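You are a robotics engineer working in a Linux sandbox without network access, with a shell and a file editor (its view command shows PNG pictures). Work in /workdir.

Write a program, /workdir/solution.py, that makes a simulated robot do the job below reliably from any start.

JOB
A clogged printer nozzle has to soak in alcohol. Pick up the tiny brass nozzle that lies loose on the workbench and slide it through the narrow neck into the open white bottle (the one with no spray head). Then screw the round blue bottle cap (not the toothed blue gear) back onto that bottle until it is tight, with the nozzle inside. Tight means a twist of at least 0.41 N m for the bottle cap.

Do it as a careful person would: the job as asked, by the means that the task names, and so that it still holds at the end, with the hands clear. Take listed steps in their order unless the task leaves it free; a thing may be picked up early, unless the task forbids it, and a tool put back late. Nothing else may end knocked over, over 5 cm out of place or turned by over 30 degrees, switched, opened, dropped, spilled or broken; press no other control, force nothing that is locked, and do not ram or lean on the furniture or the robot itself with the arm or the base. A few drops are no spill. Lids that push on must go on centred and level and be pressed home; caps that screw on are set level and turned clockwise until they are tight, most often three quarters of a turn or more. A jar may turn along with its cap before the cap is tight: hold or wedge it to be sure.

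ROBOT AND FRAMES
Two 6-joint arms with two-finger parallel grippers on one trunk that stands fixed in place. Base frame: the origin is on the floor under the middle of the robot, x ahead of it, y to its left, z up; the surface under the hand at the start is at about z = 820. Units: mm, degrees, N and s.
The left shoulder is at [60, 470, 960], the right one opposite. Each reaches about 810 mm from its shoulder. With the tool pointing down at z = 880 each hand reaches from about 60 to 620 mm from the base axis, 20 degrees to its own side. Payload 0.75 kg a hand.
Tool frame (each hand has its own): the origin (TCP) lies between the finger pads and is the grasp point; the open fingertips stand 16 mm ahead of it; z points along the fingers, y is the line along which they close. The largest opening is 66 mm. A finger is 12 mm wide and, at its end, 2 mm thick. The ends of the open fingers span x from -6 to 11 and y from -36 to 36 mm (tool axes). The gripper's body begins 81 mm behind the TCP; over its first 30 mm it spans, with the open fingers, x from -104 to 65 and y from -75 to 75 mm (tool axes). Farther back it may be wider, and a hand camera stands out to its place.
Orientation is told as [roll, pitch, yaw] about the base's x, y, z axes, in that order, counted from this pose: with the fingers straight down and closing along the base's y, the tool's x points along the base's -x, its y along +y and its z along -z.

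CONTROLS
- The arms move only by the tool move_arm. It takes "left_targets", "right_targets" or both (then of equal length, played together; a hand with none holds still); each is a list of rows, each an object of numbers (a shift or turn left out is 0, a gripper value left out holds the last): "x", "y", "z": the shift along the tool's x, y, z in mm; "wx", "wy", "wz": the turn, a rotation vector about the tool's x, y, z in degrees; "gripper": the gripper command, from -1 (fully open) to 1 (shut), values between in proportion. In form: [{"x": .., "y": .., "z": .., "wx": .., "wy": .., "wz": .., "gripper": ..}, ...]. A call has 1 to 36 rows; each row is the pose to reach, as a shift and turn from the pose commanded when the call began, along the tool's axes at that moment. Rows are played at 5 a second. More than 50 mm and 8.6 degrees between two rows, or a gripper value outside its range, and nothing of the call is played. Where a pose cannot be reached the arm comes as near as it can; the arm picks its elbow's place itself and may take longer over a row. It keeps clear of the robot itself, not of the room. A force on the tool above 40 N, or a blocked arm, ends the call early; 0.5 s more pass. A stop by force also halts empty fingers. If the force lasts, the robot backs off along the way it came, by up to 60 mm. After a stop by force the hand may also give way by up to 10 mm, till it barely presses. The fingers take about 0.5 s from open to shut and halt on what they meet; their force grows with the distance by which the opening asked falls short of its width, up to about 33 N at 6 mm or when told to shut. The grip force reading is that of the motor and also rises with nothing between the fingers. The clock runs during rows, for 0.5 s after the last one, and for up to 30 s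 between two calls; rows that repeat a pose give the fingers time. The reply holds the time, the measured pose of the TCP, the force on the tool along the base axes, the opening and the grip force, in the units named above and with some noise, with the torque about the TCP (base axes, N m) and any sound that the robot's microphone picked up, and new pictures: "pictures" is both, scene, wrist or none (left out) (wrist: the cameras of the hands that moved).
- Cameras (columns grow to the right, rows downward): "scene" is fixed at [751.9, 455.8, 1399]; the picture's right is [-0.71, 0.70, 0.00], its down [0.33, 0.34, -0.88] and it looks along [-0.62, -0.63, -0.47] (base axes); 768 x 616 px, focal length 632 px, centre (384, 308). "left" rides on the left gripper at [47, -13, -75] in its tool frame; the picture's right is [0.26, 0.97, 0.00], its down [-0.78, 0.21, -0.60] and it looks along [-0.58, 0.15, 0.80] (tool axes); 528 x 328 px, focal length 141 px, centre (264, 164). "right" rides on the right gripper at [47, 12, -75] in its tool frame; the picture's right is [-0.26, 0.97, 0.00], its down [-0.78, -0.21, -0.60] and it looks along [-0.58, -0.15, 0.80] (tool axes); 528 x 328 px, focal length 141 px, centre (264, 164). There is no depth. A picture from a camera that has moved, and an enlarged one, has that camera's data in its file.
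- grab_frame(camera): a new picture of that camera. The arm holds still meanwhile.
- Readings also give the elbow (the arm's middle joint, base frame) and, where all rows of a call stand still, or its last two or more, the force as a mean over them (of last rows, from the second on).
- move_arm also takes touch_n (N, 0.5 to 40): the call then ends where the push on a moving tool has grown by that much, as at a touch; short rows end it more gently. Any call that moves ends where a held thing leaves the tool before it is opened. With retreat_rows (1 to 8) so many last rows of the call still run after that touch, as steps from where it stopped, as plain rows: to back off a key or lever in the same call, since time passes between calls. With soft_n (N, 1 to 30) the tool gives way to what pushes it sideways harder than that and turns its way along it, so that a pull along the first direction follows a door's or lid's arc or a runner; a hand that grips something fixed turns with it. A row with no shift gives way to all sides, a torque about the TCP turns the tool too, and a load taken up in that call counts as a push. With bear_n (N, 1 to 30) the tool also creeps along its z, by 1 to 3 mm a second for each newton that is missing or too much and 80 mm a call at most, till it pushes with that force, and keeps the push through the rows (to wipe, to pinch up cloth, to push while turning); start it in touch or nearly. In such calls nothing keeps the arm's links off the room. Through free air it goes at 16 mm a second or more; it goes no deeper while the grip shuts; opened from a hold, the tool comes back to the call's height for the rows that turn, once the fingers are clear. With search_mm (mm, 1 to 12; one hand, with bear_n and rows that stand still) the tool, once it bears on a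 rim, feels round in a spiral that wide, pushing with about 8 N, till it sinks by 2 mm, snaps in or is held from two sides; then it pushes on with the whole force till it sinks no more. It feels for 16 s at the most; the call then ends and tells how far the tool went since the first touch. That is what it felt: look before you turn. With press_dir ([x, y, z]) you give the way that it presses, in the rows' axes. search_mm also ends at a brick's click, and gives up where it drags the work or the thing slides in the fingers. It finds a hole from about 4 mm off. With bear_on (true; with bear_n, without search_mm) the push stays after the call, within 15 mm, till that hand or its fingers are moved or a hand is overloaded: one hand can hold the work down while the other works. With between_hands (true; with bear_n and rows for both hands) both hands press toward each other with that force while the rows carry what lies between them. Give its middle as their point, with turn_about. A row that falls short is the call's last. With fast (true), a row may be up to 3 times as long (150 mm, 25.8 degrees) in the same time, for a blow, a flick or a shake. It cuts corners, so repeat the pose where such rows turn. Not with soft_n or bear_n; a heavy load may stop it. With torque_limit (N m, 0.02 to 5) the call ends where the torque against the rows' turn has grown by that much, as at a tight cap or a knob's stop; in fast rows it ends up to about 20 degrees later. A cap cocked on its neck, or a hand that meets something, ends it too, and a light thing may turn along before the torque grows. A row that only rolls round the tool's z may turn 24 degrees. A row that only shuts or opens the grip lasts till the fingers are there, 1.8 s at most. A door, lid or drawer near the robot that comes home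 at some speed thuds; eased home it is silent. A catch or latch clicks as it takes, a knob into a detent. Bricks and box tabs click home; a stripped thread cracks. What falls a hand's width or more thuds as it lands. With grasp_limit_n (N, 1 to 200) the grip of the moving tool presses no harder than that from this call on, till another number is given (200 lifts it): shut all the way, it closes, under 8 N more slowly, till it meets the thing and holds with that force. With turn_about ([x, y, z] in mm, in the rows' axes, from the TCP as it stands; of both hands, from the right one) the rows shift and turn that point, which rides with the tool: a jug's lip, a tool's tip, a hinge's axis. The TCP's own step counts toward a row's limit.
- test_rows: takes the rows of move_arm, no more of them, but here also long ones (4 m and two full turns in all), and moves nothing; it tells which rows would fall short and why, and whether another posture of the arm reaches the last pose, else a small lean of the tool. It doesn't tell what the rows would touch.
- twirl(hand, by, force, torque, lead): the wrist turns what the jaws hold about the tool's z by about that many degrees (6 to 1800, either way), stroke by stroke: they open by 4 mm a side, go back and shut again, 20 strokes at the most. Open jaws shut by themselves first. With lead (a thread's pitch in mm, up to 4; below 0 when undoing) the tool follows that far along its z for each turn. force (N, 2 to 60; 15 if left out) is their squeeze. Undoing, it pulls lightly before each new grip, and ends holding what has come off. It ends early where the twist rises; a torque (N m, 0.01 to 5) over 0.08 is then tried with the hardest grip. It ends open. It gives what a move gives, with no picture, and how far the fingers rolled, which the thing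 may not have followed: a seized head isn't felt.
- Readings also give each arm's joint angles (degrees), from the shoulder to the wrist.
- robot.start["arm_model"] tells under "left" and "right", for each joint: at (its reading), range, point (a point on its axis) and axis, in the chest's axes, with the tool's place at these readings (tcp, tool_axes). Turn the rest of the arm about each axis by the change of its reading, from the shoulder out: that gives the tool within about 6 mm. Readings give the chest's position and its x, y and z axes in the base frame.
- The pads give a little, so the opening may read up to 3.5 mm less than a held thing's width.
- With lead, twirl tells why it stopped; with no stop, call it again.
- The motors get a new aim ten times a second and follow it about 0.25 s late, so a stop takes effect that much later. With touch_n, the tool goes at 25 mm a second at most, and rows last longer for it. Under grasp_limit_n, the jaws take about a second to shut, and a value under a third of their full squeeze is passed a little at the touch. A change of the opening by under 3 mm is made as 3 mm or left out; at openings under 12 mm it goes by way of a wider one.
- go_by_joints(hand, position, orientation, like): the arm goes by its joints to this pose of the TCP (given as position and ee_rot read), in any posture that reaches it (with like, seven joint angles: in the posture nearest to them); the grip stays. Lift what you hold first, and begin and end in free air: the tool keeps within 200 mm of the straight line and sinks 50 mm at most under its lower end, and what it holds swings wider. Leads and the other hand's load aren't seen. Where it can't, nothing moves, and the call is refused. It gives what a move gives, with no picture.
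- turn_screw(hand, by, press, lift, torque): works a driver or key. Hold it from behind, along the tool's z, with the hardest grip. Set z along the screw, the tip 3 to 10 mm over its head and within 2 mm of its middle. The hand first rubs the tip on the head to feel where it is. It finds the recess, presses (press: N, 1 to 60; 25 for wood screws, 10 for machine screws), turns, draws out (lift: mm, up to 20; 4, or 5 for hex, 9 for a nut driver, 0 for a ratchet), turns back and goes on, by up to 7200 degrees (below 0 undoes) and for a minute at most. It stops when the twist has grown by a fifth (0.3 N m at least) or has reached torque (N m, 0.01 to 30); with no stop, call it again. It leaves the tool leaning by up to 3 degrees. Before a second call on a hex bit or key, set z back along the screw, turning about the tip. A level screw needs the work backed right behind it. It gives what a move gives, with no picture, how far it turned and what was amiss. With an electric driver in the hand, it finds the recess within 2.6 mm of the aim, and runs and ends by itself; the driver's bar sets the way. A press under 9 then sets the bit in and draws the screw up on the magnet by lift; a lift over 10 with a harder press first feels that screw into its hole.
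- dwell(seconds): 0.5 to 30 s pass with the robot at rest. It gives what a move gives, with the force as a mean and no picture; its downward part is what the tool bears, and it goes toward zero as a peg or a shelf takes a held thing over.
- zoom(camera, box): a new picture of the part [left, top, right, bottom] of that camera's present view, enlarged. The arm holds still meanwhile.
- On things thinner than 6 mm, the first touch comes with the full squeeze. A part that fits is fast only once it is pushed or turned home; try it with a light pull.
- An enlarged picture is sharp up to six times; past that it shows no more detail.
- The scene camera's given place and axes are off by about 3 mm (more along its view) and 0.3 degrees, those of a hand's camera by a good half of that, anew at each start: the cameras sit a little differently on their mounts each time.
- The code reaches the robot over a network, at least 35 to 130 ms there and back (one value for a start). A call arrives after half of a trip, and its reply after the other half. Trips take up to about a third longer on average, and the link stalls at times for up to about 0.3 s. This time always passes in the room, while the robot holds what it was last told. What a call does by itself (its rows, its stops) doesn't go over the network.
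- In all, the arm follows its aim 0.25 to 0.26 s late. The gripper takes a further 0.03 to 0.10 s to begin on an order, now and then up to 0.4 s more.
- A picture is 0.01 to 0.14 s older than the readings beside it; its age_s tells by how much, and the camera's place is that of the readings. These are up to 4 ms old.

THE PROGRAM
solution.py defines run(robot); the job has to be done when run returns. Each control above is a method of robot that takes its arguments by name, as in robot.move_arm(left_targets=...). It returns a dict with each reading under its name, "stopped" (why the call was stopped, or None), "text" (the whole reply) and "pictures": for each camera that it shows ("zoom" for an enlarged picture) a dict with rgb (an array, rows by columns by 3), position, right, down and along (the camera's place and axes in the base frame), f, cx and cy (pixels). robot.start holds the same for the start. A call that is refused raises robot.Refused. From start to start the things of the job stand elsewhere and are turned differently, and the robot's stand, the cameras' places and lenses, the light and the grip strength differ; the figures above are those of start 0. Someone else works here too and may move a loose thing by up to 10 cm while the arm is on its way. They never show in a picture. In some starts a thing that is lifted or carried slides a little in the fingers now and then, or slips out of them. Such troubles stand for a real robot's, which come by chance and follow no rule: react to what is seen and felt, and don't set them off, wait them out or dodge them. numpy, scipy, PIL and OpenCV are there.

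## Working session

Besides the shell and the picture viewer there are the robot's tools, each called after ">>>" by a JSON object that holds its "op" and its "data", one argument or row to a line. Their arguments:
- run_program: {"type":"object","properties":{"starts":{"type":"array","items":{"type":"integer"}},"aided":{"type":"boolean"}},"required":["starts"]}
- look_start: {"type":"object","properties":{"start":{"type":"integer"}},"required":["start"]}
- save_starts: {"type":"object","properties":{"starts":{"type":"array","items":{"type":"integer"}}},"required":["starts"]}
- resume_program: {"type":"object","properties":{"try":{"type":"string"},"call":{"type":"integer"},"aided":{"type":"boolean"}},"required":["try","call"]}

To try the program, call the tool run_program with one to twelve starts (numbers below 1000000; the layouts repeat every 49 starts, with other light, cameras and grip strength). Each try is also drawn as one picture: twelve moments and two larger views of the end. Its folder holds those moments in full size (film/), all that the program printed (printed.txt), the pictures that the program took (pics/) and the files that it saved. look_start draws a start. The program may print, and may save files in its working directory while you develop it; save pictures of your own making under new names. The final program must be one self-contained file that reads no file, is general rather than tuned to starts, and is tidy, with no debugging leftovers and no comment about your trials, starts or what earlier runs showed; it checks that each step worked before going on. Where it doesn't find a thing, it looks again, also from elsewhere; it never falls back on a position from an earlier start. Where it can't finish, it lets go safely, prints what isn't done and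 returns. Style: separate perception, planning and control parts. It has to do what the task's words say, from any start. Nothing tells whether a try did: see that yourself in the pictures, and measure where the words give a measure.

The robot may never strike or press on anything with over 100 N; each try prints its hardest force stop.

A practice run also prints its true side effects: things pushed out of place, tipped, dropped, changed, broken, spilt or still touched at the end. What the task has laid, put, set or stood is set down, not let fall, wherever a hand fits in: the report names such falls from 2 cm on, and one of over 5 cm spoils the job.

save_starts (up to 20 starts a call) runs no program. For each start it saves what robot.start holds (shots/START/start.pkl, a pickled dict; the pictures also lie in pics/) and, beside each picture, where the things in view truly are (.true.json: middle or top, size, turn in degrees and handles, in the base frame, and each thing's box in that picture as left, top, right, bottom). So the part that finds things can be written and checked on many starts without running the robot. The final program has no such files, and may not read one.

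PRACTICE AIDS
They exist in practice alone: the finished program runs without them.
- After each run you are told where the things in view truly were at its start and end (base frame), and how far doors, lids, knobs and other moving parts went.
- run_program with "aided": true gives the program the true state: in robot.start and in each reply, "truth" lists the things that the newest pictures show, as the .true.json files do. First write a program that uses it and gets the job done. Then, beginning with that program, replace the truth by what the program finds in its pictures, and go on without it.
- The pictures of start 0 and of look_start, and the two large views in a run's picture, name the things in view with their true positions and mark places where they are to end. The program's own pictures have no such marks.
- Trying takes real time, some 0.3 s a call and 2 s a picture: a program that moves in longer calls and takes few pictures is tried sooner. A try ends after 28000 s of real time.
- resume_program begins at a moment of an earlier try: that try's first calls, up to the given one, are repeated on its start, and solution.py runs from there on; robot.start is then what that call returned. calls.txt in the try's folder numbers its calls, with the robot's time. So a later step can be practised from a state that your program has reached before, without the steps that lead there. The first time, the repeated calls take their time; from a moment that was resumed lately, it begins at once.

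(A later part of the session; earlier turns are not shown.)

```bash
    return cheapest(options)


def lookouts(kinematics):
    """High poses from which a hand's camera covers its side of the bench."""
    for azimuth, reach in ((-35, 380), (5, 300), (-15, 450), (-52, 450)):
        azimuth *= np.sign(kinematics.shoulder[1])
        position = level(kinematics.shoulder) + turn([0, 0, azimuth]) @ [reach, 0, TRAVEL_Z + 40]
        yield Tool(position, aim(azimuth, 10))


EOF
sed -i 's/^TRAVEL_Z = BENCH_Z + 215.0/TRAVEL_Z = BENCH_Z + 215.0\nMAP_SPACING = 8.0/' src/2_planning.py
cat >> src/3_control.py <<'EOF'
    def sweep(self, camera):
        """The camera's whole view, then enlarged parts of it that show the bench."""
        yield self.picture(camera)
        lens = self.lens(camera)
        bench = lens.project(grid_on_bench(WORK_AREA, 20.0))
        size = lens.size // 3
        for corner in product(*(np.linspace(0, whole - part, 4) for whole, part in zip(lens.size, size))):
            corner = np.round(corner)
            if np.all((bench > corner) & (bench < corner + size), axis=1).sum() > 20:
                yield self.picture(camera, np.r_[corner, corner + size])

    def calibrate(self, arm):
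        """Find where a hand's camera truly sits; the fingers must be apart, with a light ground behind."""
        if arm.side in self.corrections:
            return
        tips = np.vstack([finger_corners(arm.width, side)[:4] for side in (-1, 1)])
        picture = self.close_up(arm.side, arm.tool.point(np.vstack([tips + [8, 0, 5], tips * [1, 1.6, -0.3] - [8, 0, 0]])))
        offset = camera_offset(picture, arm.tool, arm.width)
        if offset is not None:
            self.corrections[arm.side] = offset @ arm.tool.rotation


EOF
python3 - <<'EOF'
p='src/3_control.py'; s=open(p).read()
s=s.replace('''        return self.picture(camera, np.r_[corner, corner + size])


    def sweep''','''        return self.picture(camera, np.r_[corner, corner + size])

    def sweep''')
s=s.replace('''        return self.width


def straight_line''','''        return self.width

    def feel_for_opening(self):
        """Bear down and feel round in a spiral till what is held sinks in."""
        self.send([{}] * 10, bear_n=7, search_mm=4)
        self.commanded = self.tool

    def roll(self, angle, sink=0.0, **options):
        """Turn about the tool's z, clockwise seen from behind, while going a little along it."""
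        count = int(abs(angle) / (5 if angle > 0 else 20)) + 1
        rows = [{"wz": float(angle * share), "z": float(sink * share)} for share in np.linspace(0, 1, count + 1)[1:]]
        self.commanded = Tool(self.commanded.point([0, 0, sink]), self.commanded.rotation @ turn([0, 0, angle]))
        return self.send(rows + rows[-1:] * 2, **options)

    @property
    def roll_angle(self):
        """How far the last joint is turned clockwise from its middle."""
        return float(self.kinematics.sense * self.joints[5])

    @property
    def twist(self):
        """The torque against a clockwise turn, in N m."""
        return float(-self.reading("moment") @ self.tool.rotation[:, 2])


def straight_line''')
open(p,'w').write(s)
EOF
cat > src/4_job.py <<'EOF'
# ======================================================================================
# The job
# ======================================================================================

CAP_SEAT_DEPTH, THREAD_PITCH = 10.0, 4.0
TIGHT_TWIST, AIMED_TWIST = 0.41, 0.52


class Search:
    """Finds the things: with each camera as it stands, and then from other places."""

    def __init__(self, cameras):
        self.cameras = cameras

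    def views(self, order, free_arms, enlarged):
        for camera in order:
            yield camera, self.cameras.picture(camera)
        if enlarged:
            for picture in islice(self.cameras.sweep("scene"), 1, None):
                yield "scene", picture
        for arm in free_arms:
            for lookout in lookouts(arm.kinematics):
                arm.travel(lookout)
                for picture in islice(self.cameras.sweep(arm.side), None if enlarged else 1):
                    yield arm.side, picture
                yield "scene", self.cameras.picture("scene")
            arm.travel(arm.home)

    def first_seen(self, views, guesses, see):
        for camera, picture in views:
            for guess in guesses(picture)[:3]:
                pose = see(camera, guess, 12.0)
                if pose is not None:
                    return pose
        return None

    def see_bottle(self, camera, guess, within, lowest=80.0):
        part = BOTTLE_PROFILE[BOTTLE_PROFILE[:, 0] >= lowest]
        part = np.vstack([(lowest, np.interp(lowest, *BOTTLE_PROFILE.T)), part])
        return fit_bottle(self.cameras.close_up(camera, hull_of(guess, part, within + 3)), guess, within)

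    def see_cap(self, camera, guess, within):
        return fit_cap(self.cameras.close_up(camera, hull_of(guess, CAP_PROFILE, within + 5)), guess, within)

    def see_nozzle(self, camera, guess, within):
        return fit_nozzle(self.cameras.close_up(camera, hull_of(guess, NOZZLE_PROFILE, within + 8)), guess, within)

    def bottle(self, free_arms, last=None):
        found = last and self.see_bottle("scene", last, 15.0)
        found = found or self.first_seen(self.views(("scene", "left", "right"), free_arms, False),
                                         bottle_guesses, self.see_bottle)
        if found is None:
            raise StepFailed("the open bottle was not found")
        return Pose(np.append(found.at(BAND_TOP)[:2], BENCH_Z), UP)

    def cap(self, free_arms):
        found = self.first_seen(self.views(("scene", "right", "left"), free_arms, False), cap_guesses, self.see_cap)
        if found is None:
            raise StepFailed("the cap was not found")
        return Pose(np.append(found.foot[:2], BENCH_Z), UP)

    def nozzle(self, views):
        def guesses(picture):
            return [Pose(np.append(middle[:2], BENCH_Z), UP) for _, middle, _ in nozzle_guesses(picture)]

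        found = self.first_seen(views, guesses, self.see_nozzle)
        return found and replace(found, foot=np.append(found.foot[:2], BENCH_Z + (0 if found.upright else 3)))


class Job:
    def __init__(self, robot):
        link = Link(robot)
        self.left, self.right = Arm(link, "left"), Arm(link, "right")
        self.arms = (self.left, self.right)
        self.cameras = Cameras(link, self.arms)
        self.search = Search(self.cameras)
        self.bottle = None
        self.bottle_home = None

    def look(self, see, arm, pose, within, name):
        """A thing's pose as this hand's camera sees it, close to where it was."""
        found = see(arm.side, pose, within) or see(arm.side, pose, within + 12)
        if found is None or found.upright != pose.upright:
            raise StepFailed(f"the {name} is not where it was")
        return found

    def home_in(self, arm, see, name, pose, goal_for, heights, tolerance):
        """Come down to a goal in stages, looking at the thing afresh at each. Gives its last pose."""
        pose = self.look(see, arm, pose, 25.0, name)
        for height in heights:
            arm.move(goal_for(pose).shifted(height * UP), pace=max(height / 2, 4), tolerance=0.8 + height / 15)
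            pose = self.look(see, arm, pose, 4.0, name)
        for _ in range(3):
            goal = goal_for(pose).shifted(heights[-1] * UP)
            if length(goal.position - arm.tool.position) < tolerance:
                break
            arm.move(goal, pace=3.0, tolerance=0.6 * tolerance, tries=2)
            pose = self.look(see, arm, pose, 4.0, name)
        return pose

    # ---- The nozzle ----

    def put_nozzle_in(self):
        self.bottle = self.search.bottle(self.arms, self.bottle)
        nozzle = self.search.nozzle(self.search.views(("scene", "left", "right"), self.arms, True))
        if nozzle is None:
            raise StepFailed("the nozzle was not found")
        plans = [(plan_nozzle_grasp(arm.kinematics, nozzle, self.bottle), arm) for arm in self.arms]
        (cost, rotation), arm = min(plans, key=lambda plan: plan[0][0])
        if not np.isfinite(cost):
            raise StepFailed("neither hand can get at the nozzle")
        held = self.pick_nozzle(arm, nozzle, rotation)
        self.drop_nozzle(arm, held)
        arm.travel(arm.home)
        if self.search.nozzle(self.search.views(("scene",), (), False)) is not None:
            raise StepFailed("the nozzle is on the bench again")

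    def pick_nozzle(self, arm, nozzle, rotation):
        """Gives the nozzle's pose in the hand."""
        arm.grip(NOZZLE_OPENING)
        arm.travel(nozzle_grasp(nozzle, rotation).shifted(60 * UP))
        self.cameras.calibrate(arm)
        nozzle = self.home_in(arm, self.search.see_nozzle, "nozzle", nozzle,
                              lambda pose: nozzle_grasp(pose, rotation), (25, 8, 0), 1.3)
        held = arm.tool.held(nozzle)
        if not 3 < arm.grip(0) < 11:
            raise StepFailed("the fingers missed the nozzle")
        arm.move(arm.tool.shifted(40 * UP), pace=10.0, tries=1)
        return self.nozzle_in_hand(arm, Pose(held.foot * [1, 0, 1], unit(held.axis * [1, 0, 1])))

    def nozzle_in_hand(self, arm, held):
        """Check that the hand still holds the nozzle, and see how."""
        if not 3 < arm.width < 11:
            raise StepFailed("the nozzle slipped out of the fingers")
        guess = arm.tool.holding(held)
        picture = self.cameras.close_up(arm.side, hull_of(guess, NOZZLE_PROFILE, 8.0))
        fit = fit_pose(picture, nozzle_edges, guess, 10.5, 4.0, lean=5.0, depth=2.0)
        return arm.tool.held(fit) if fit.quality > 0.5 else held

    def drop_nozzle(self, arm, held):
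        arm.rise()
        self.bottle = self.search.bottle((), self.bottle)
        cost, rotation = plan_drop(drop_postures(arm.kinematics, self.bottle), held.axis)
        if not np.isfinite(cost):
            raise StepFailed("the hand cannot bring the nozzle over the bottle")
        arm.travel(nozzle_drop(self.bottle, held, rotation).shifted(40 * UP))
        held = self.nozzle_in_hand(arm, held)
        self.home_in(arm, self.see_neck, "bottle", self.bottle,
                     lambda pose: nozzle_drop(pose, held, rotation), (15, 0), 2.0)
        held = self.nozzle_in_hand(arm, held)
        arm.grip(20)
        arm.move(arm.tool.shifted(30 * UP), pace=10.0, tries=1)
        place = arm.tool.holding(held)
        if shows_brass(self.cameras.close_up(arm.side, hull_of(place, NOZZLE_PROFILE, 8.0)), place):
            raise StepFailed("the nozzle is still in the hand")

    def see_neck(self, camera, guess, within):
        return self.search.see_bottle(camera, guess, within, lowest=135.0)

    # ---- The cap ----

    def screw_cap_on(self):
        held, clutter = self.take_cap()
        self.right.travel(next(lookouts(self.right.kinematics)))
        self.take_bottle()
        cost, place = plan_capping_place(self.left.kinematics, self.right.kinematics, self.bottle, clutter)
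        if not np.isfinite(cost):
            raise StepFailed("there is no place where both hands can work on the bottle")
        self.carry_bottle(place)
        self.seat_cap(held)
        self.tighten()
        self.right.grip(CAP_OPENING)
        self.right.move(self.right.tool.shifted(30 * UP), pace=6.0, tries=1)
        self.right.travel(self.right.home)
        self.put_bottle_back()

    def clutter(self, cap):
        """The points of the bench that are not seen to be bare, but for those under the bottle and the cap."""
        points = grid_on_bench(np.array([[150.0, -480.0], [650.0, 300.0]]), MAP_SPACING)
        free = bare_bench([self.cameras.picture(camera) for camera in ("scene", "right", "left")], points)
        for pose, radius in ((self.bottle, 45.0), (cap, 25.0)):
            free |= np.linalg.norm(level(points - pose.foot), axis=1) < radius
        return points[~free]

    def take_cap(self):
        """Take the cap from straight above. Gives its pose in the hand, and the clutter around."""
        arm = self.right
        self.bottle = self.search.bottle(self.arms, self.bottle)
        cap = self.search.cap(self.arms[::-1])
        arm.grip(CAP_OPENING)
        arm.travel(arm.kinematics.raised(cap_grasp(cap, aim(arm.kinematics.azimuth(cap.foot), 0))))
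        clutter = self.clutter(cap)
        cost, rotation = plan_cap_grasp(arm.kinematics, cap, self.bottle, leaning=False)
        if cost > 4:
            cap = self.fetch_cap(cap, clutter)
            cost, rotation = plan_cap_grasp(arm.kinematics, cap, self.bottle, leaning=False)
        if not np.isfinite(cost):
            raise StepFailed("the hand cannot get at the cap from above")
        return self.pick_cap(cap, rotation), clutter

    def fetch_cap(self, cap, clutter):
        """Move the cap into the open with a leaning hand. Gives its new pose."""
        arm = self.right
        cost, rotation = plan_cap_grasp(arm.kinematics, cap, self.bottle, leaning=True)
        if np.isfinite(cost):
            cost, shift = plan_cap_place(arm.kinematics, cap, self.bottle, rotation, clutter)
        if not np.isfinite(cost):
            raise StepFailed("the hand cannot get at the cap")
        self.pick_cap(cap, rotation)
        place = self.grasped_at.shifted(shift)
        arm.move(place.shifted(20 * UP), pace=15.0, tolerance=2.0)
        arm.move(place.shifted(5 * UP), pace=5.0, tolerance=1.5)
        arm.press(place.shifted(-2 * UP))
        arm.grip(CAP_OPENING)
        return Pose(cap.foot + shift, UP)

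    def pick_cap(self, cap, rotation):
        arm = self.right
        arm.travel(cap_grasp(cap, rotation).shifted(60 * UP))
        self.cameras.calibrate(arm)
        cap = self.home_in(arm, self.search.see_cap, "cap", cap, lambda pose: cap_grasp(pose, rotation), (25, 8, 0), 1.0)
        held, self.grasped_at = arm.tool.held(cap), arm.tool
        if not 27 < arm.grip(0) < 34:
            raise StepFailed("the fingers missed the cap")
        arm.move(arm.tool.shifted(25 * UP), pace=8.0, tries=1)
        held = replace(held, foot=held.foot * [1, 0, 1])
        return self.cap_in_hand(self.cameras.close_up(arm.side, hull_of(arm.tool.holding(held), CAP_PROFILE, 8.0)), held)

    def cap_in_hand(self, picture, held):
        """Check that the hand still holds the cap, and see how."""
        arm = self.right
        if not 27 < arm.width < 34:
            raise StepFailed("the cap slipped out of the fingers")
        fit = fit_pose(picture, cap_edges, arm.tool.holding(held), CAP_HEIGHT / 2, 4.0, lean=3.0, depth=5.0)
        if fit.quality < 0.5:
            raise StepFailed("the cap does not show in the hand")
        return arm.tool.held(fit)

    def see_cap_and_neck(self, held, bottle, within):
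        """The cap's pose in the hand and the bottle's pose, from one picture."""
        arm = self.right
        points = np.vstack([hull_of(arm.tool.holding(held), CAP_PROFILE, 4.0),
                            hull_of(bottle, BOTTLE_PROFILE[BOTTLE_PROFILE[:, 0] >= 120], within + 2)])
        picture = self.cameras.close_up(arm.side, points)
        held = self.cap_in_hand(picture, held)
        cap = arm.tool.holding(held)
        picture.hide(hull_of(cap, CAP_PROFILE), 1.0 * picture.scale(cap.foot))
        bottle = fit_bottle(picture, bottle, within)
        if bottle is None:
            raise StepFailed("the neck does not show under the cap")
        return held, bottle

    def seat_cap(self, held):
        """Set the cap level on the neck, down to the start of the thread, with the wrist wound back."""
        arm = self.right
        bottle, rotation = self.bottle, aim(arm.kinematics.azimuth(self.bottle.foot), 0, -150)
        arm.travel(cap_over_neck(bottle, held, rotation).shifted(35 * UP))
        held, bottle = self.see_cap_and_neck(held, bottle, 25.0)
        for gap in (18, 9, 4, 4, 4):
            arm.move(cap_over_neck(bottle, held, rotation).shifted(gap * UP), pace=4.0, tolerance=0.3 + gap / 20)
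            held, bottle = self.see_cap_and_neck(held, bottle, 3.0)
            goal = cap_over_neck(bottle, held, rotation)
            if gap == 4 and length(level(goal.position - arm.tool.position)) < 0.4:
                break
        arm.press(goal.shifted(-6 * UP))
        if goal.position[2] - arm.tool.position[2] < 3:
            arm.feel_for_opening()
        if goal.position[2] - arm.tool.position[2] < 3:
            raise StepFailed("the cap did not go onto the neck")
        arm.press(Tool(np.append(arm.tool.position[:2], goal.position[2] - CAP_SEAT_DEPTH - 3), goal.rotation))
        if goal.position[2] - arm.tool.position[2] < CAP_SEAT_DEPTH - 3:
            raise StepFailed("the cap did not go down to the thread")

    def tighten(self):
        """Turn the cap clockwise till its twist, beyond the wrist's own friction, is as aimed or the fingers slip."""
        arm, turned, running, twists = self.right, 0.0, [], []
        while turned < 900:
            if arm.roll_angle > 150:
                self.wind_back()
            angle = 5.0 if twists else 20.0
            stopped = arm.roll(angle, THREAD_PITCH * angle / 360, **({} if twists else {"torque_limit": 0.45}))
            turned += angle
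            friction = np.median(running) if running else 0.07
            if not 26 < arm.width < 34:
                raise StepFailed("the fingers came off the cap")
            if not twists and not stopped and arm.twist < friction + 0.12:
                running.append(arm.twist)
                continue
            twists.append(arm.twist - friction)
            if twists[-1] >= AIMED_TWIST or len(twists) > 5 and max(twists[-4:]) < max(twists[:-4]) + 0.02:
                break
        if max(twists, default=0) < TIGHT_TWIST:
            raise StepFailed("the cap did not get tight")
        return max(twists)

    def wind_back(self):
        """Let go of the cap, turn the wrist back and take hold again."""
        arm = self.right
        arm.move(arm.tool, tries=1, learn=False)
        arm.grip(44)
        arm.roll(-150)
        arm.roll(-120)
        arm.grip(0)

    # ---- The bottle ----

    def take_bottle(self):
        """Come down over the neck with the open left hand, and grip the body."""
        arm = self.left
        self.bottle = self.search.bottle((arm,), self.bottle)
        azimuth = arm.kinematics.azimuth(self.bottle.foot)
        arm.grip(FULL_OPENING)
        above = bottle_grasp(self.bottle, azimuth).shifted(80 * UP)
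        arm.travel(above.shifted(-70 * level(above.rotation[:, 2])))
        bottle = self.home_in(arm, self.search.see_bottle, "bottle", self.bottle,
                              lambda pose: bottle_grasp(pose, azimuth), (80, 50, 30), 1.0)
        arm.press(bottle_grasp(bottle, azimuth), pace=4.0)
        if abs(arm.tool.position[2] - bottle_grasp(bottle, azimuth).position[2]) > 6:
            raise StepFailed("the fingers did not get down beside the bottle")
        self.bottle_home = arm.tool
        if not 57 < arm.grip(0) < 65.5:
            raise StepFailed("the fingers did not close on the bottle")
        self.bottle = Pose(np.append(arm.tool.point(BOTTLE_GRIP)[:2], BENCH_Z), UP)

    def carry_bottle(self, place):
        """Move the bottle, just clear of the bench, and stand it down flat without leaving it."""
        arm, start = self.left, self.left.tool
        if length(level(place - self.bottle.foot)) < 15:
            return
        swung = turn([0, 0, arm.kinematics.azimuth(place) - arm.kinematics.azimuth(self.bottle.foot)])
        goal = Tool(place + swung @ (start.position - self.bottle.foot), swung @ start.rotation)
        arm.move(start.shifted(10 * UP), pace=3.0, tolerance=2.5, tries=5)
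        arm.move(goal.shifted(10 * UP), pace=8.0, tolerance=2.0, tries=2)
        arm.press(goal.shifted(-3 * UP))
        self.bottle = Pose(np.append(arm.tool.point(BOTTLE_GRIP)[:2], BENCH_Z), UP)

    def put_bottle_back(self):
        arm = self.left
        self.carry_bottle(np.append(self.bottle_home.point(BOTTLE_GRIP)[:2], BENCH_Z))
        arm.move(arm.tool, tries=1, learn=False)
        arm.grip(FULL_OPENING)
        arm.press(arm.tool.shifted(40 * UP), pace=4.0)
        arm.move(arm.tool.shifted(45 * UP), tries=1)
        arm.move(arm.tool.shifted(-70 * level(arm.tool.rotation[:, 2])), tries=1)
        arm.travel(arm.home)


def run(robot):
    job = Job(robot)
    try:
        job.put_nozzle_in()
        job.screw_cap_on()
    except StepFailed as failure:
        print(f"Not done: {failure}.")
EOF
sed -i 's/        self.commanded = self.tool\n        self.sag/XX/' src/3_control.py
python3 - <<'EOF'
p='/workdir/dev/src/3_control.py'; s=open(p).read()
s=s.replace('''        self.commanded = self.tool
        self.sag =''','''        self.home = self.commanded = self.tool
        self.sag =''')
open(p,'w').write(s)
EOF
cat > tail.py <<'EOF'


# ---------------- development wrapper (not part of the final file) ----------------
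import sys as _sys, pickle as _pickle, os as _os, functools as _ft, traceback as _tb, time as _time
np.set_printoptions(precision=1, suppress=True, linewidth=220)
_LOG = open('log.txt', 'w', buffering=1)
_S = dict(n=0, t=0, calls=0, truth={}, fits=[], depth=0)
def _log(*a): print('[%5.1f c%d]' % (_S['t'], _S['calls']), '  ' * _S['depth'], *a, file=_LOG)
def _fmt(x):
    if isinstance(x, Pose): return 'Pose(%s %s q%.2f)' % (x.foot, (x.axis * 57.3), x.quality)
    if isinstance(x, Tool): return 'Tool(%s z%s)' % (x.position, x.rotation[:, 2] * 57.3)
    if isinstance(x, Arm): return x.side
    if isinstance(x, (tuple, list)): return '(' + ', '.join(_fmt(y) for y in x[:4]) + ')'
    if isinstance(x, np.ndarray): return str(x) if x.size <= 6 else ('R[z%s x%s]' % (x[:, 2] * 57.3, x[:, 0] * 57.3) if x.shape == (3, 3) else 'arr')
    if isinstance(x, (float, np.floating)): return '%.2f' % x
    if isinstance(x, (str, int, bool)) or x is None: return str(x)
    return '.'
class _Robot:
    def __init__(s, r): s._r = r; s.start = r.start; s.Refused = r.Refused
    def __getattr__(s, name):
        def call(**kw):
            r = getattr(s._r, name)(**kw); _S['calls'] += 1; _S['t'] = r.get('t', _S['t'])
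            for t in r.get('truth') or []:
                if t['name'] in ('alcohol bottle', 'bottle cap', 'brass nozzle'):
                    now = (t['centre'], t.get('tilt'), t.get('yaw'))
                    if name in ('zoom', 'grab_frame') and _S['truth'].get(t['name']) != now: _S['truth'][t['name']] = now; _log('   TRUE', t['name'], *now)
            for l in r.get('text', '').split('\n'):
                if l.startswith(('heard', 'stopped', 'the right tool', 'the left tool')) or 'short' in l: _log('   TEXT', l[:200])
            return r
        return call
def _wrap(owner, name, enter=False, extra=None):
    f = getattr(owner, name) if not isinstance(owner, dict) else owner[name]
    @_ft.wraps(f)
    def g(*a, **k):
        if enter: _log('>', name, *[_fmt(x) for x in a if _fmt(x) != '.']); _S['depth'] += 1
        try: r = f(*a, **k)
        except StepFailed as e:
            if enter: _log('!!', name, e)
            raise
        finally:
            if enter: _S['depth'] -= 1
        if extra: extra(a, k, r)
        elif not enter or r is not None: _log('=', name, _fmt(r))
        return r
    if isinstance(owner, dict): owner[name] = g
    else: setattr(owner, name, g)
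def _keep(name):
    def extra(a, k, r):
        p = a[0]; _S['n'] += 1
        d = dict(p.__dict__); d['rgb'] = cv2.imencode('.png', p.rgb.astype(np.uint8))[1]; d['hidden'] = np.packbits(p.hidden)
        conv = lambda x: ('Pose', x.foot, x.axis, x.quality) if isinstance(x, Pose) else ('Tool', x.position, x.rotation) if isinstance(x, Tool) else x.__name__ if callable(x) else x
        _S['fits'].append((name, d, [conv(x) for x in a[1:]], k, conv(r)))
        _log('=', name, '#%d' % (_S['n'] - 1), 'scene' if p.size[0] > 600 else 'hand', _fmt(r),
             *(['moved', r.at(r.axis[2] > 0.7 and name == 'fit_bottle' and 170 or 8) - a[1].at(name == 'fit_bottle' and 170 or 8)] if isinstance(r, Pose) and isinstance(a[1], Pose) else []))
    return extra
for _n in ('fit_bottle', 'fit_cap', 'fit_nozzle', 'camera_offset'): _wrap(globals(), _n, extra=_keep(_n))
_fit_pose = fit_pose
def fit_pose(*a, **k):
    r = _fit_pose(*a, **k)
    if _sys._getframe(1).f_code.co_name in ('nozzle_in_hand', 'cap_in_hand'): _keep('fit_pose')(a, k, r)
    return r
for _n in [n for n in globals() if n.startswith('plan_') and n != 'plan_drop']: _wrap(globals(), _n)
for _n in [n for n in vars(Job) if callable(getattr(Job, n)) and not n.startswith('_') and n not in ('look', 'see_neck', 'home_in', 'see_cap_and_neck', 'cap_in_hand', 'nozzle_in_hand', 'clutter')]: _wrap(Job, _n, enter=True)
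for _n in ('cap_in_hand', 'nozzle_in_hand'): _wrap(Job, _n)
def _moved(a, k, r):
    sh, ro = a[0].tool.step_to(a[1]); _log('  move', a[0].side[0], 'to', a[1].position, 'err', a[0].tool.position - a[1].position, 'rot %.1f' % length(ro), 'w', a[0].width, 'q', a[0].joints.round())
_wrap(Arm, 'move', extra=_moved)
_wrap(Arm, 'grip', extra=lambda a, k, r: _log('  grip', a[0].side[0], a[1], '->', r, 'force', a[0].reading('grip_force')))
_wrap(Arm, 'feel_for_opening', extra=lambda a, k, r: _log('  felt', _fmt(a[0].tool)))
_wrap(Arm, 'roll', extra=lambda a, k, r: _log('  roll', a[1], 'at %.0f' % a[0].roll_angle, 'twist %.2f' % a[0].twist, _fmt(a[0].tool), 'w', a[0].width, 'LM', a[0].link.readings['left_moment'][2], r or ''))
_run = run
def run(robot):
    t0 = _time.process_time()
    try: _run(_Robot(robot))
    except Exception: _log(_tb.format_exc()); print(_tb.format_exc()[-600:])
    _pickle.dump(_S['fits'], open('fits.pkl', 'wb')); _log('cpu', _time.process_time() - t0)
EOF
cat > build.sh <<'EOF'
cat /workdir/dev/src/[0-9]_*.py > /workdir/dev/sol.py
cat /workdir/dev/sol.py /workdir/dev/tail.py > /workdir/solution.py
EOF
sh build.sh; cat > t.py <<'EOF'
from dbg import *
from lib import rot_of
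import time
np.set_printoptions(precision=0)
for i in range(35):
    s,T=start(i); K=[Kinematics(s,x) for x in ('left','right')]
    n=Pose(np.r_[T['brass nozzle']['centre'][:2],820.],UP); b=Pose(np.r_[T['alcohol bottle']['centre'][:2],820.],UP)
    t0=time.time(); out=[]
    for k in K:
        c,R=plan_nozzle_grasp(k,n,b)
        if R is None or not np.isfinite(c): out.append('-'); continue
        c2,R2=plan_drop(drop_postures(k,b),n.axis@R)
        f=lambda R,p: '(%d,%d)'%(round(azimuth_of(R[:,2])-k.azimuth(p)),round(angle_between(R[:,2],-UP)))
        out.append('%.1f %s %s'%(c,f(R,n.foot),f(R2,b.foot)))
    cc=''
    if 'bottle cap' in T:
        cap=Pose(np.r_[T['bottle cap']['centre'][:2],820.],UP); c,R=plan_cap_grasp(K[1],cap,b,False); cc='cap %.1f'%c
        if c>4:
            c,R=plan_cap_grasp(K[1],cap,b,True); cc+=' lean %.1f %s'%(c,f(R,cap.foot)); cc+=str(plan_cap_place(K[1],cap,b,R,np.zeros((1,3))))
    c,pl=plan_capping_place(K[0],K[1],b,np.zeros((1,3)))
    print(i,out,cc,'spot %.1f'%c,pl,'hold %.1f'%K[0].strain(bottle_grasp(b,K[0].azimuth(b.foot))),round(time.time()-t0,1))
EOF
python3 t.py
```

```text
0 ['0.9 (-75,30) (0,30)', '-']  spot 2.4 [250. -30. 820.] hold 0.0 0.3
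1 ['0.2 (15,20) (0,20)', '1.7 (0,30) (0,50)'] cap 0.0 spot 3.5 [325. -75. 820.] hold 0.0 0.3
2 ['0.0 (0,10) (0,10)', '-']  spot 1.6 [265. -45. 820.] hold 0.0 0.3
3 ['4.6 (75,30) (0,30)', '5.6 (-30,30) (0,50)'] cap 0.0 spot 3.4 [325. -75. 820.] hold 0.0 0.3
4 ['0.1 (0,20) (0,20)', '0.8 (-15,30) (0,40)']  spot 2.4 [310. -60. 820.] hold 0.0 0.3
5 ['0.1 (0,20) (0,20)', '-']  spot 2.4 [325. -75. 820.] hold 0.0 0.3
6 ['0.9 (0,20) (0,40)', '-'] cap 0.0 spot 1.9 [ 370. -105.  820.] hold 0.0 0.3
7 ['4.9 (30,30) (0,30)', '-']  spot 2.8 [310. -60. 820.] hold 0.0 0.3
8 ['-', '-'] cap 0.0 spot 3.7 [325. -75. 820.] hold 0.0 0.3
9 ['0.2 (-15,20) (0,20)', '-'] cap 0.0 spot 0.7 [280. -45. 820.] hold 0.0 0.3
10 ['1.3 (0,30) (0,50)', '-'] cap 0.5 spot 3.1 [ 400. -135.  820.] hold 0.0 0.3
11 ['1.0 (-60,30) (0,30)', '4.9 (-45,30) (0,40)'] cap inf lean 0.9 (60,20)(np.float64(0.8608493480760497), array([-30., -60.,   0.])) spot 2.2 [325. -75. 820.] hold 0.0 0.5
12 ['1.6 (0,20) (0,50)', '1.3 (0,30) (0,40)'] cap 1.9 spot 2.0 [ 400. -135.  820.] hold 0.0 0.3
13 ['0.0 (0,10) (0,10)', '-']  spot 3.7 [280. -45. 820.] hold 0.0 0.3
14 ['1.4 (-15,30) (0,50)', '2.6 (-45,30) (0,30)'] cap 0.8 spot 1.2 [ 385. -120.  820.] hold 0.0 0.3
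15 ['0.5 (30,20) (0,30)', '-'] cap 0.0 spot 2.2 [325. -75. 820.] hold 0.0 0.3
16 ['0.2 (0,20) (0,20)', '1.2 (0,30) (0,50)'] cap 0.0 spot 3.1 [325. -75. 820.] hold 0.0 0.3
17 ['0.8 (0,20) (0,40)', '0.5 (0,20) (0,30)'] cap 0.0 spot 2.1 [ 370. -105.  820.] hold 0.0 0.4
18 ['0.0 (0,10) (0,10)', '-']  spot 2.5 [280. -45. 820.] hold 0.0 0.3
19 ['2.1 (0,20) (0,50)', '-']  spot 2.9 [ 400. -135.  820.] hold 0.0 0.3
20 ['0.0 (0,10) (0,10)', '-']  spot 1.9 [280. -45. 820.] hold 0.0 0.2
21 ['1.7 (75,30) (0,50)', '-'] cap 0.0 spot 2.6 [ 400. -135.  820.] hold 0.0 0.2
22 ['1.9 (75,30) (0,50)', '1.3 (0,30) (0,40)']  spot 2.2 [ 400. -135.  820.] hold 0.0 0.3
23 ['1.9 (0,30) (0,50)', '0.3 (-60,20) (0,20)'] cap 2.8 spot 1.1 [ 400. -135.  820.] hold 0.0 0.3
24 ['-', '-'] cap 0.0 spot 2.7 [310. -60. 820.] hold 0.0 0.2
25 ['1.1 (75,30) (0,30)', '1.2 (-60,30) (0,40)']  spot 2.6 [310. -60. 820.] hold 0.0 0.3
26 ['0.4 (-15,20) (0,30)', '-'] cap 0.0 spot 2.3 [340. -90. 820.] hold 0.0 0.2
27 ['0.5 (75,20) (0,30)', '-']  spot 3.2 [355. -90. 820.] hold 0.0 0.2
28 ['-', '-'] cap 0.0 spot 2.2 [325. -75. 820.] hold 0.0 0.2
29 ['0.3 (0,20) (0,30)', '-'] cap inf lean 3.2 (75,30)(np.float64(3.26560204701716), array([  0., -60.,   0.])) spot 0.7 [325. -75. 820.] hold 0.0 0.3
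30 ['0.2 (15,20) (0,20)', '-']  spot 4.6 [325. -75. 820.] hold 0.0 0.2
31 ['0.8 (0,20) (0,40)', '2.1 (0,10) (0,10)'] cap inf lean 0.9 (75,20)(np.float64(0.5917862466362579), array([ 30., -30.,   0.])) spot 0.0 [311. -87. 820.] hold 0.0 0.3
32 ['0.3 (0,20) (0,30)', '-'] cap inf lean 3.3 (60,30)(np.float64(3.42344164623259), array([ 30., -60.,   0.])) spot 1.5 [310. -60. 820.] hold 0.0 0.3
33 ['0.1 (0,20) (0,20)', '-']  spot 3.4 [325. -75. 820.] hold 0.0 0.2
34 ['0.8 (0,20) (0,40)', '-'] cap 4.2 lean 0.5 (90,20)(np.float64(0.7184824475516474), array([  0., -60.,   0.])) spot 1.0 [340. -90. 820.] hold 0.0 0.3
```

```bash
cd /workdir && ls && ls dev dev/src && wc -l dev/src/*.py dev/*.py && cat dev/build.sh && cat dev/src/0_head.py
```

```text
dev
pics
runs
shots
solution.py
start0
dev:
__pycache__
an1.py
an2.py
an3.py
an4.py
build.sh
dbg.py
lib.py
m1.png
m2.png
mont.py
old_perception.py
sil_left.npy
sil_right.npy
sol.py
src
summ.py
summ2.py
t.py
tail.py
tp1.py

dev/src:
0_head.py
1_perception.py
2_planning.py
3_control.py
4_job.py
   134 dev/src/0_head.py
   482 dev/src/1_perception.py
   250 dev/src/2_planning.py
   224 dev/src/3_control.py
   354 dev/src/4_job.py
    19 dev/an1.py
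    33 dev/an2.py
    23 dev/an3.py
    18 dev/an4.py
    31 dev/dbg.py
   158 dev/lib.py
    17 dev/mont.py
   392 dev/old_perception.py
  1444 dev/sol.py
    10 dev/summ.py
    16 dev/summ2.py
    21 dev/t.py
    76 dev/tail.py
    17 dev/tp1.py
  3719 total
cat /workdir/dev/src/[0-9]_*.py > /workdir/dev/sol.py
cat /workdir/dev/sol.py /workdir/dev/tail.py > /workdir/solution.py
"""Put the brass nozzle into the alcohol bottle and screw the blue cap on tight.

The file has four parts: perception (pictures to poses), planning (postures and places),
control (moving the soft arms precisely) and the job itself. Units are mm, degrees and N.
"""
from dataclasses import dataclass, replace
from itertools import islice, product

import cv2
import numpy as np
from scipy import ndimage
from scipy.spatial.transform import Rotation

UP = np.array([0.0, 0.0, 1.0])
BENCH_Z = 820.0
WORK_AREA = np.array([[190.0, -520.0], [760.0, 620.0]])

# Outlines of the things as (height, radius), from the foot up.
BOTTLE_PROFILE = np.array([(0, 30), (4, 33), (120, 33), (124, 32.7), (128, 31.6), (132, 29.8),
                           (135, 27.7), (155, 14), (158, 13), (178, 13)])
CAP_PROFILE = np.array([(0, 16), (15, 16), (16, 15)])
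NOZZLE_PROFILE = np.array([(0, 3), (14.4, 3), (14.5, 4.3), (18, 4.3), (18.1, 3.2), (21, 0.6)])
BOTTLE_HEIGHT, BOTTLE_RADIUS, NECK_RADIUS, MOUTH_RADIUS = 178.0, 33.0, 13.0, 11.6
RING_HEIGHT, RING_RADIUS = 161.0, 16.0
BAND_BOTTOM, BAND_TOP = 92.8, 107.3
CAP_HEIGHT, CAP_RADIUS = 16.0, 16.0
NOZZLE_LENGTH = 21.0

# A finger's corners (tool axes, y counted outward from its pad): the tip first, then the root.
FINGER = np.array([(7, 0, 16), (-2.6, 0, 16), (7, 3.1, 16), (-2.6, 3.1, 16),
                   (18.6, 5.6, -40), (-22.7, 5.6, -40), (18.6, 26.5, -40), (-22.7, 26.5, -40)])
FULL_OPENING = 66.0


class StepFailed(Exception):
    """A step of the job did not work out."""


def unit(vectors):
    vectors = np.asarray(vectors, float)
    return vectors / np.maximum(np.linalg.norm(vectors, axis=-1, keepdims=True), 1e-9)


def length(vector):
    return float(np.linalg.norm(vector))


def level(vector):
    """The horizontal part of a vector."""
    return np.asarray(vector, float) * [1, 1, 0]


def turn(rotation_vector):
    return Rotation.from_rotvec(np.asarray(rotation_vector, float), degrees=True).as_matrix()


def turn_of(matrix):
    return Rotation.from_matrix(matrix).as_rotvec(degrees=True)


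def azimuth_of(vector):
    return float(np.degrees(np.arctan2(vector[1], vector[0])))


def angle_between(a, b):
    return float(np.degrees(np.arccos(np.clip(unit(a) @ unit(b), -1, 1))))


def swing(source, target):
    """The smallest turn that takes one direction into another."""
    return turn(unit(np.cross(source, target)) * angle_between(source, target))


def ramp(values, low, high):
    return np.clip((values - low) / (high - low), 0, 1)


@dataclass(frozen=True)
class Pose:
    """Where a round thing is: the middle of its foot, its axis, and how well that fitted."""
    foot: np.ndarray
    axis: np.ndarray
    quality: float = 0.0

    def at(self, height):
        return self.foot + height * self.axis

    @property
    def upright(self):
        return self.axis[2] > 0.7

    @property
    def frame(self):
        return swing(UP, self.axis)


@dataclass(frozen=True)
class Tool:
    """Where a hand is: its TCP, and its axes as the columns of a rotation."""
    position: np.ndarray
    rotation: np.ndarray

    @staticmethod
    def placing(local, point, rotation):
        """The pose that brings a point of the hand to a point in the room."""
        return Tool(point - rotation @ local, rotation)

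    def point(self, local):
        return self.position + np.asarray(local, float) @ self.rotation.T

    def local(self, points):
        return (np.asarray(points, float) - self.position) @ self.rotation

    def shifted(self, shift):
        return Tool(self.position + shift, self.rotation)

    def held(self, pose):
        """A thing's pose in the tool frame."""
        return Pose(self.local(pose.foot), pose.axis @ self.rotation, pose.quality)

    def holding(self, held):
        """The pose in the room of a thing whose pose in the tool frame is known."""
        return Pose(self.point(held.foot), self.rotation @ held.axis, held.quality)

    def step_to(self, other):
        """The shift and turn, along this pose's axes, that lead to another pose."""
        return self.local(other.position), turn_of(self.rotation.T @ other.rotation)


def finger_corners(opening, side):
    """The corners of one finger in the tool frame; side is its sign along y."""
    return (FINGER + [0, opening / 2, 0]) * [1, side, 1]
```

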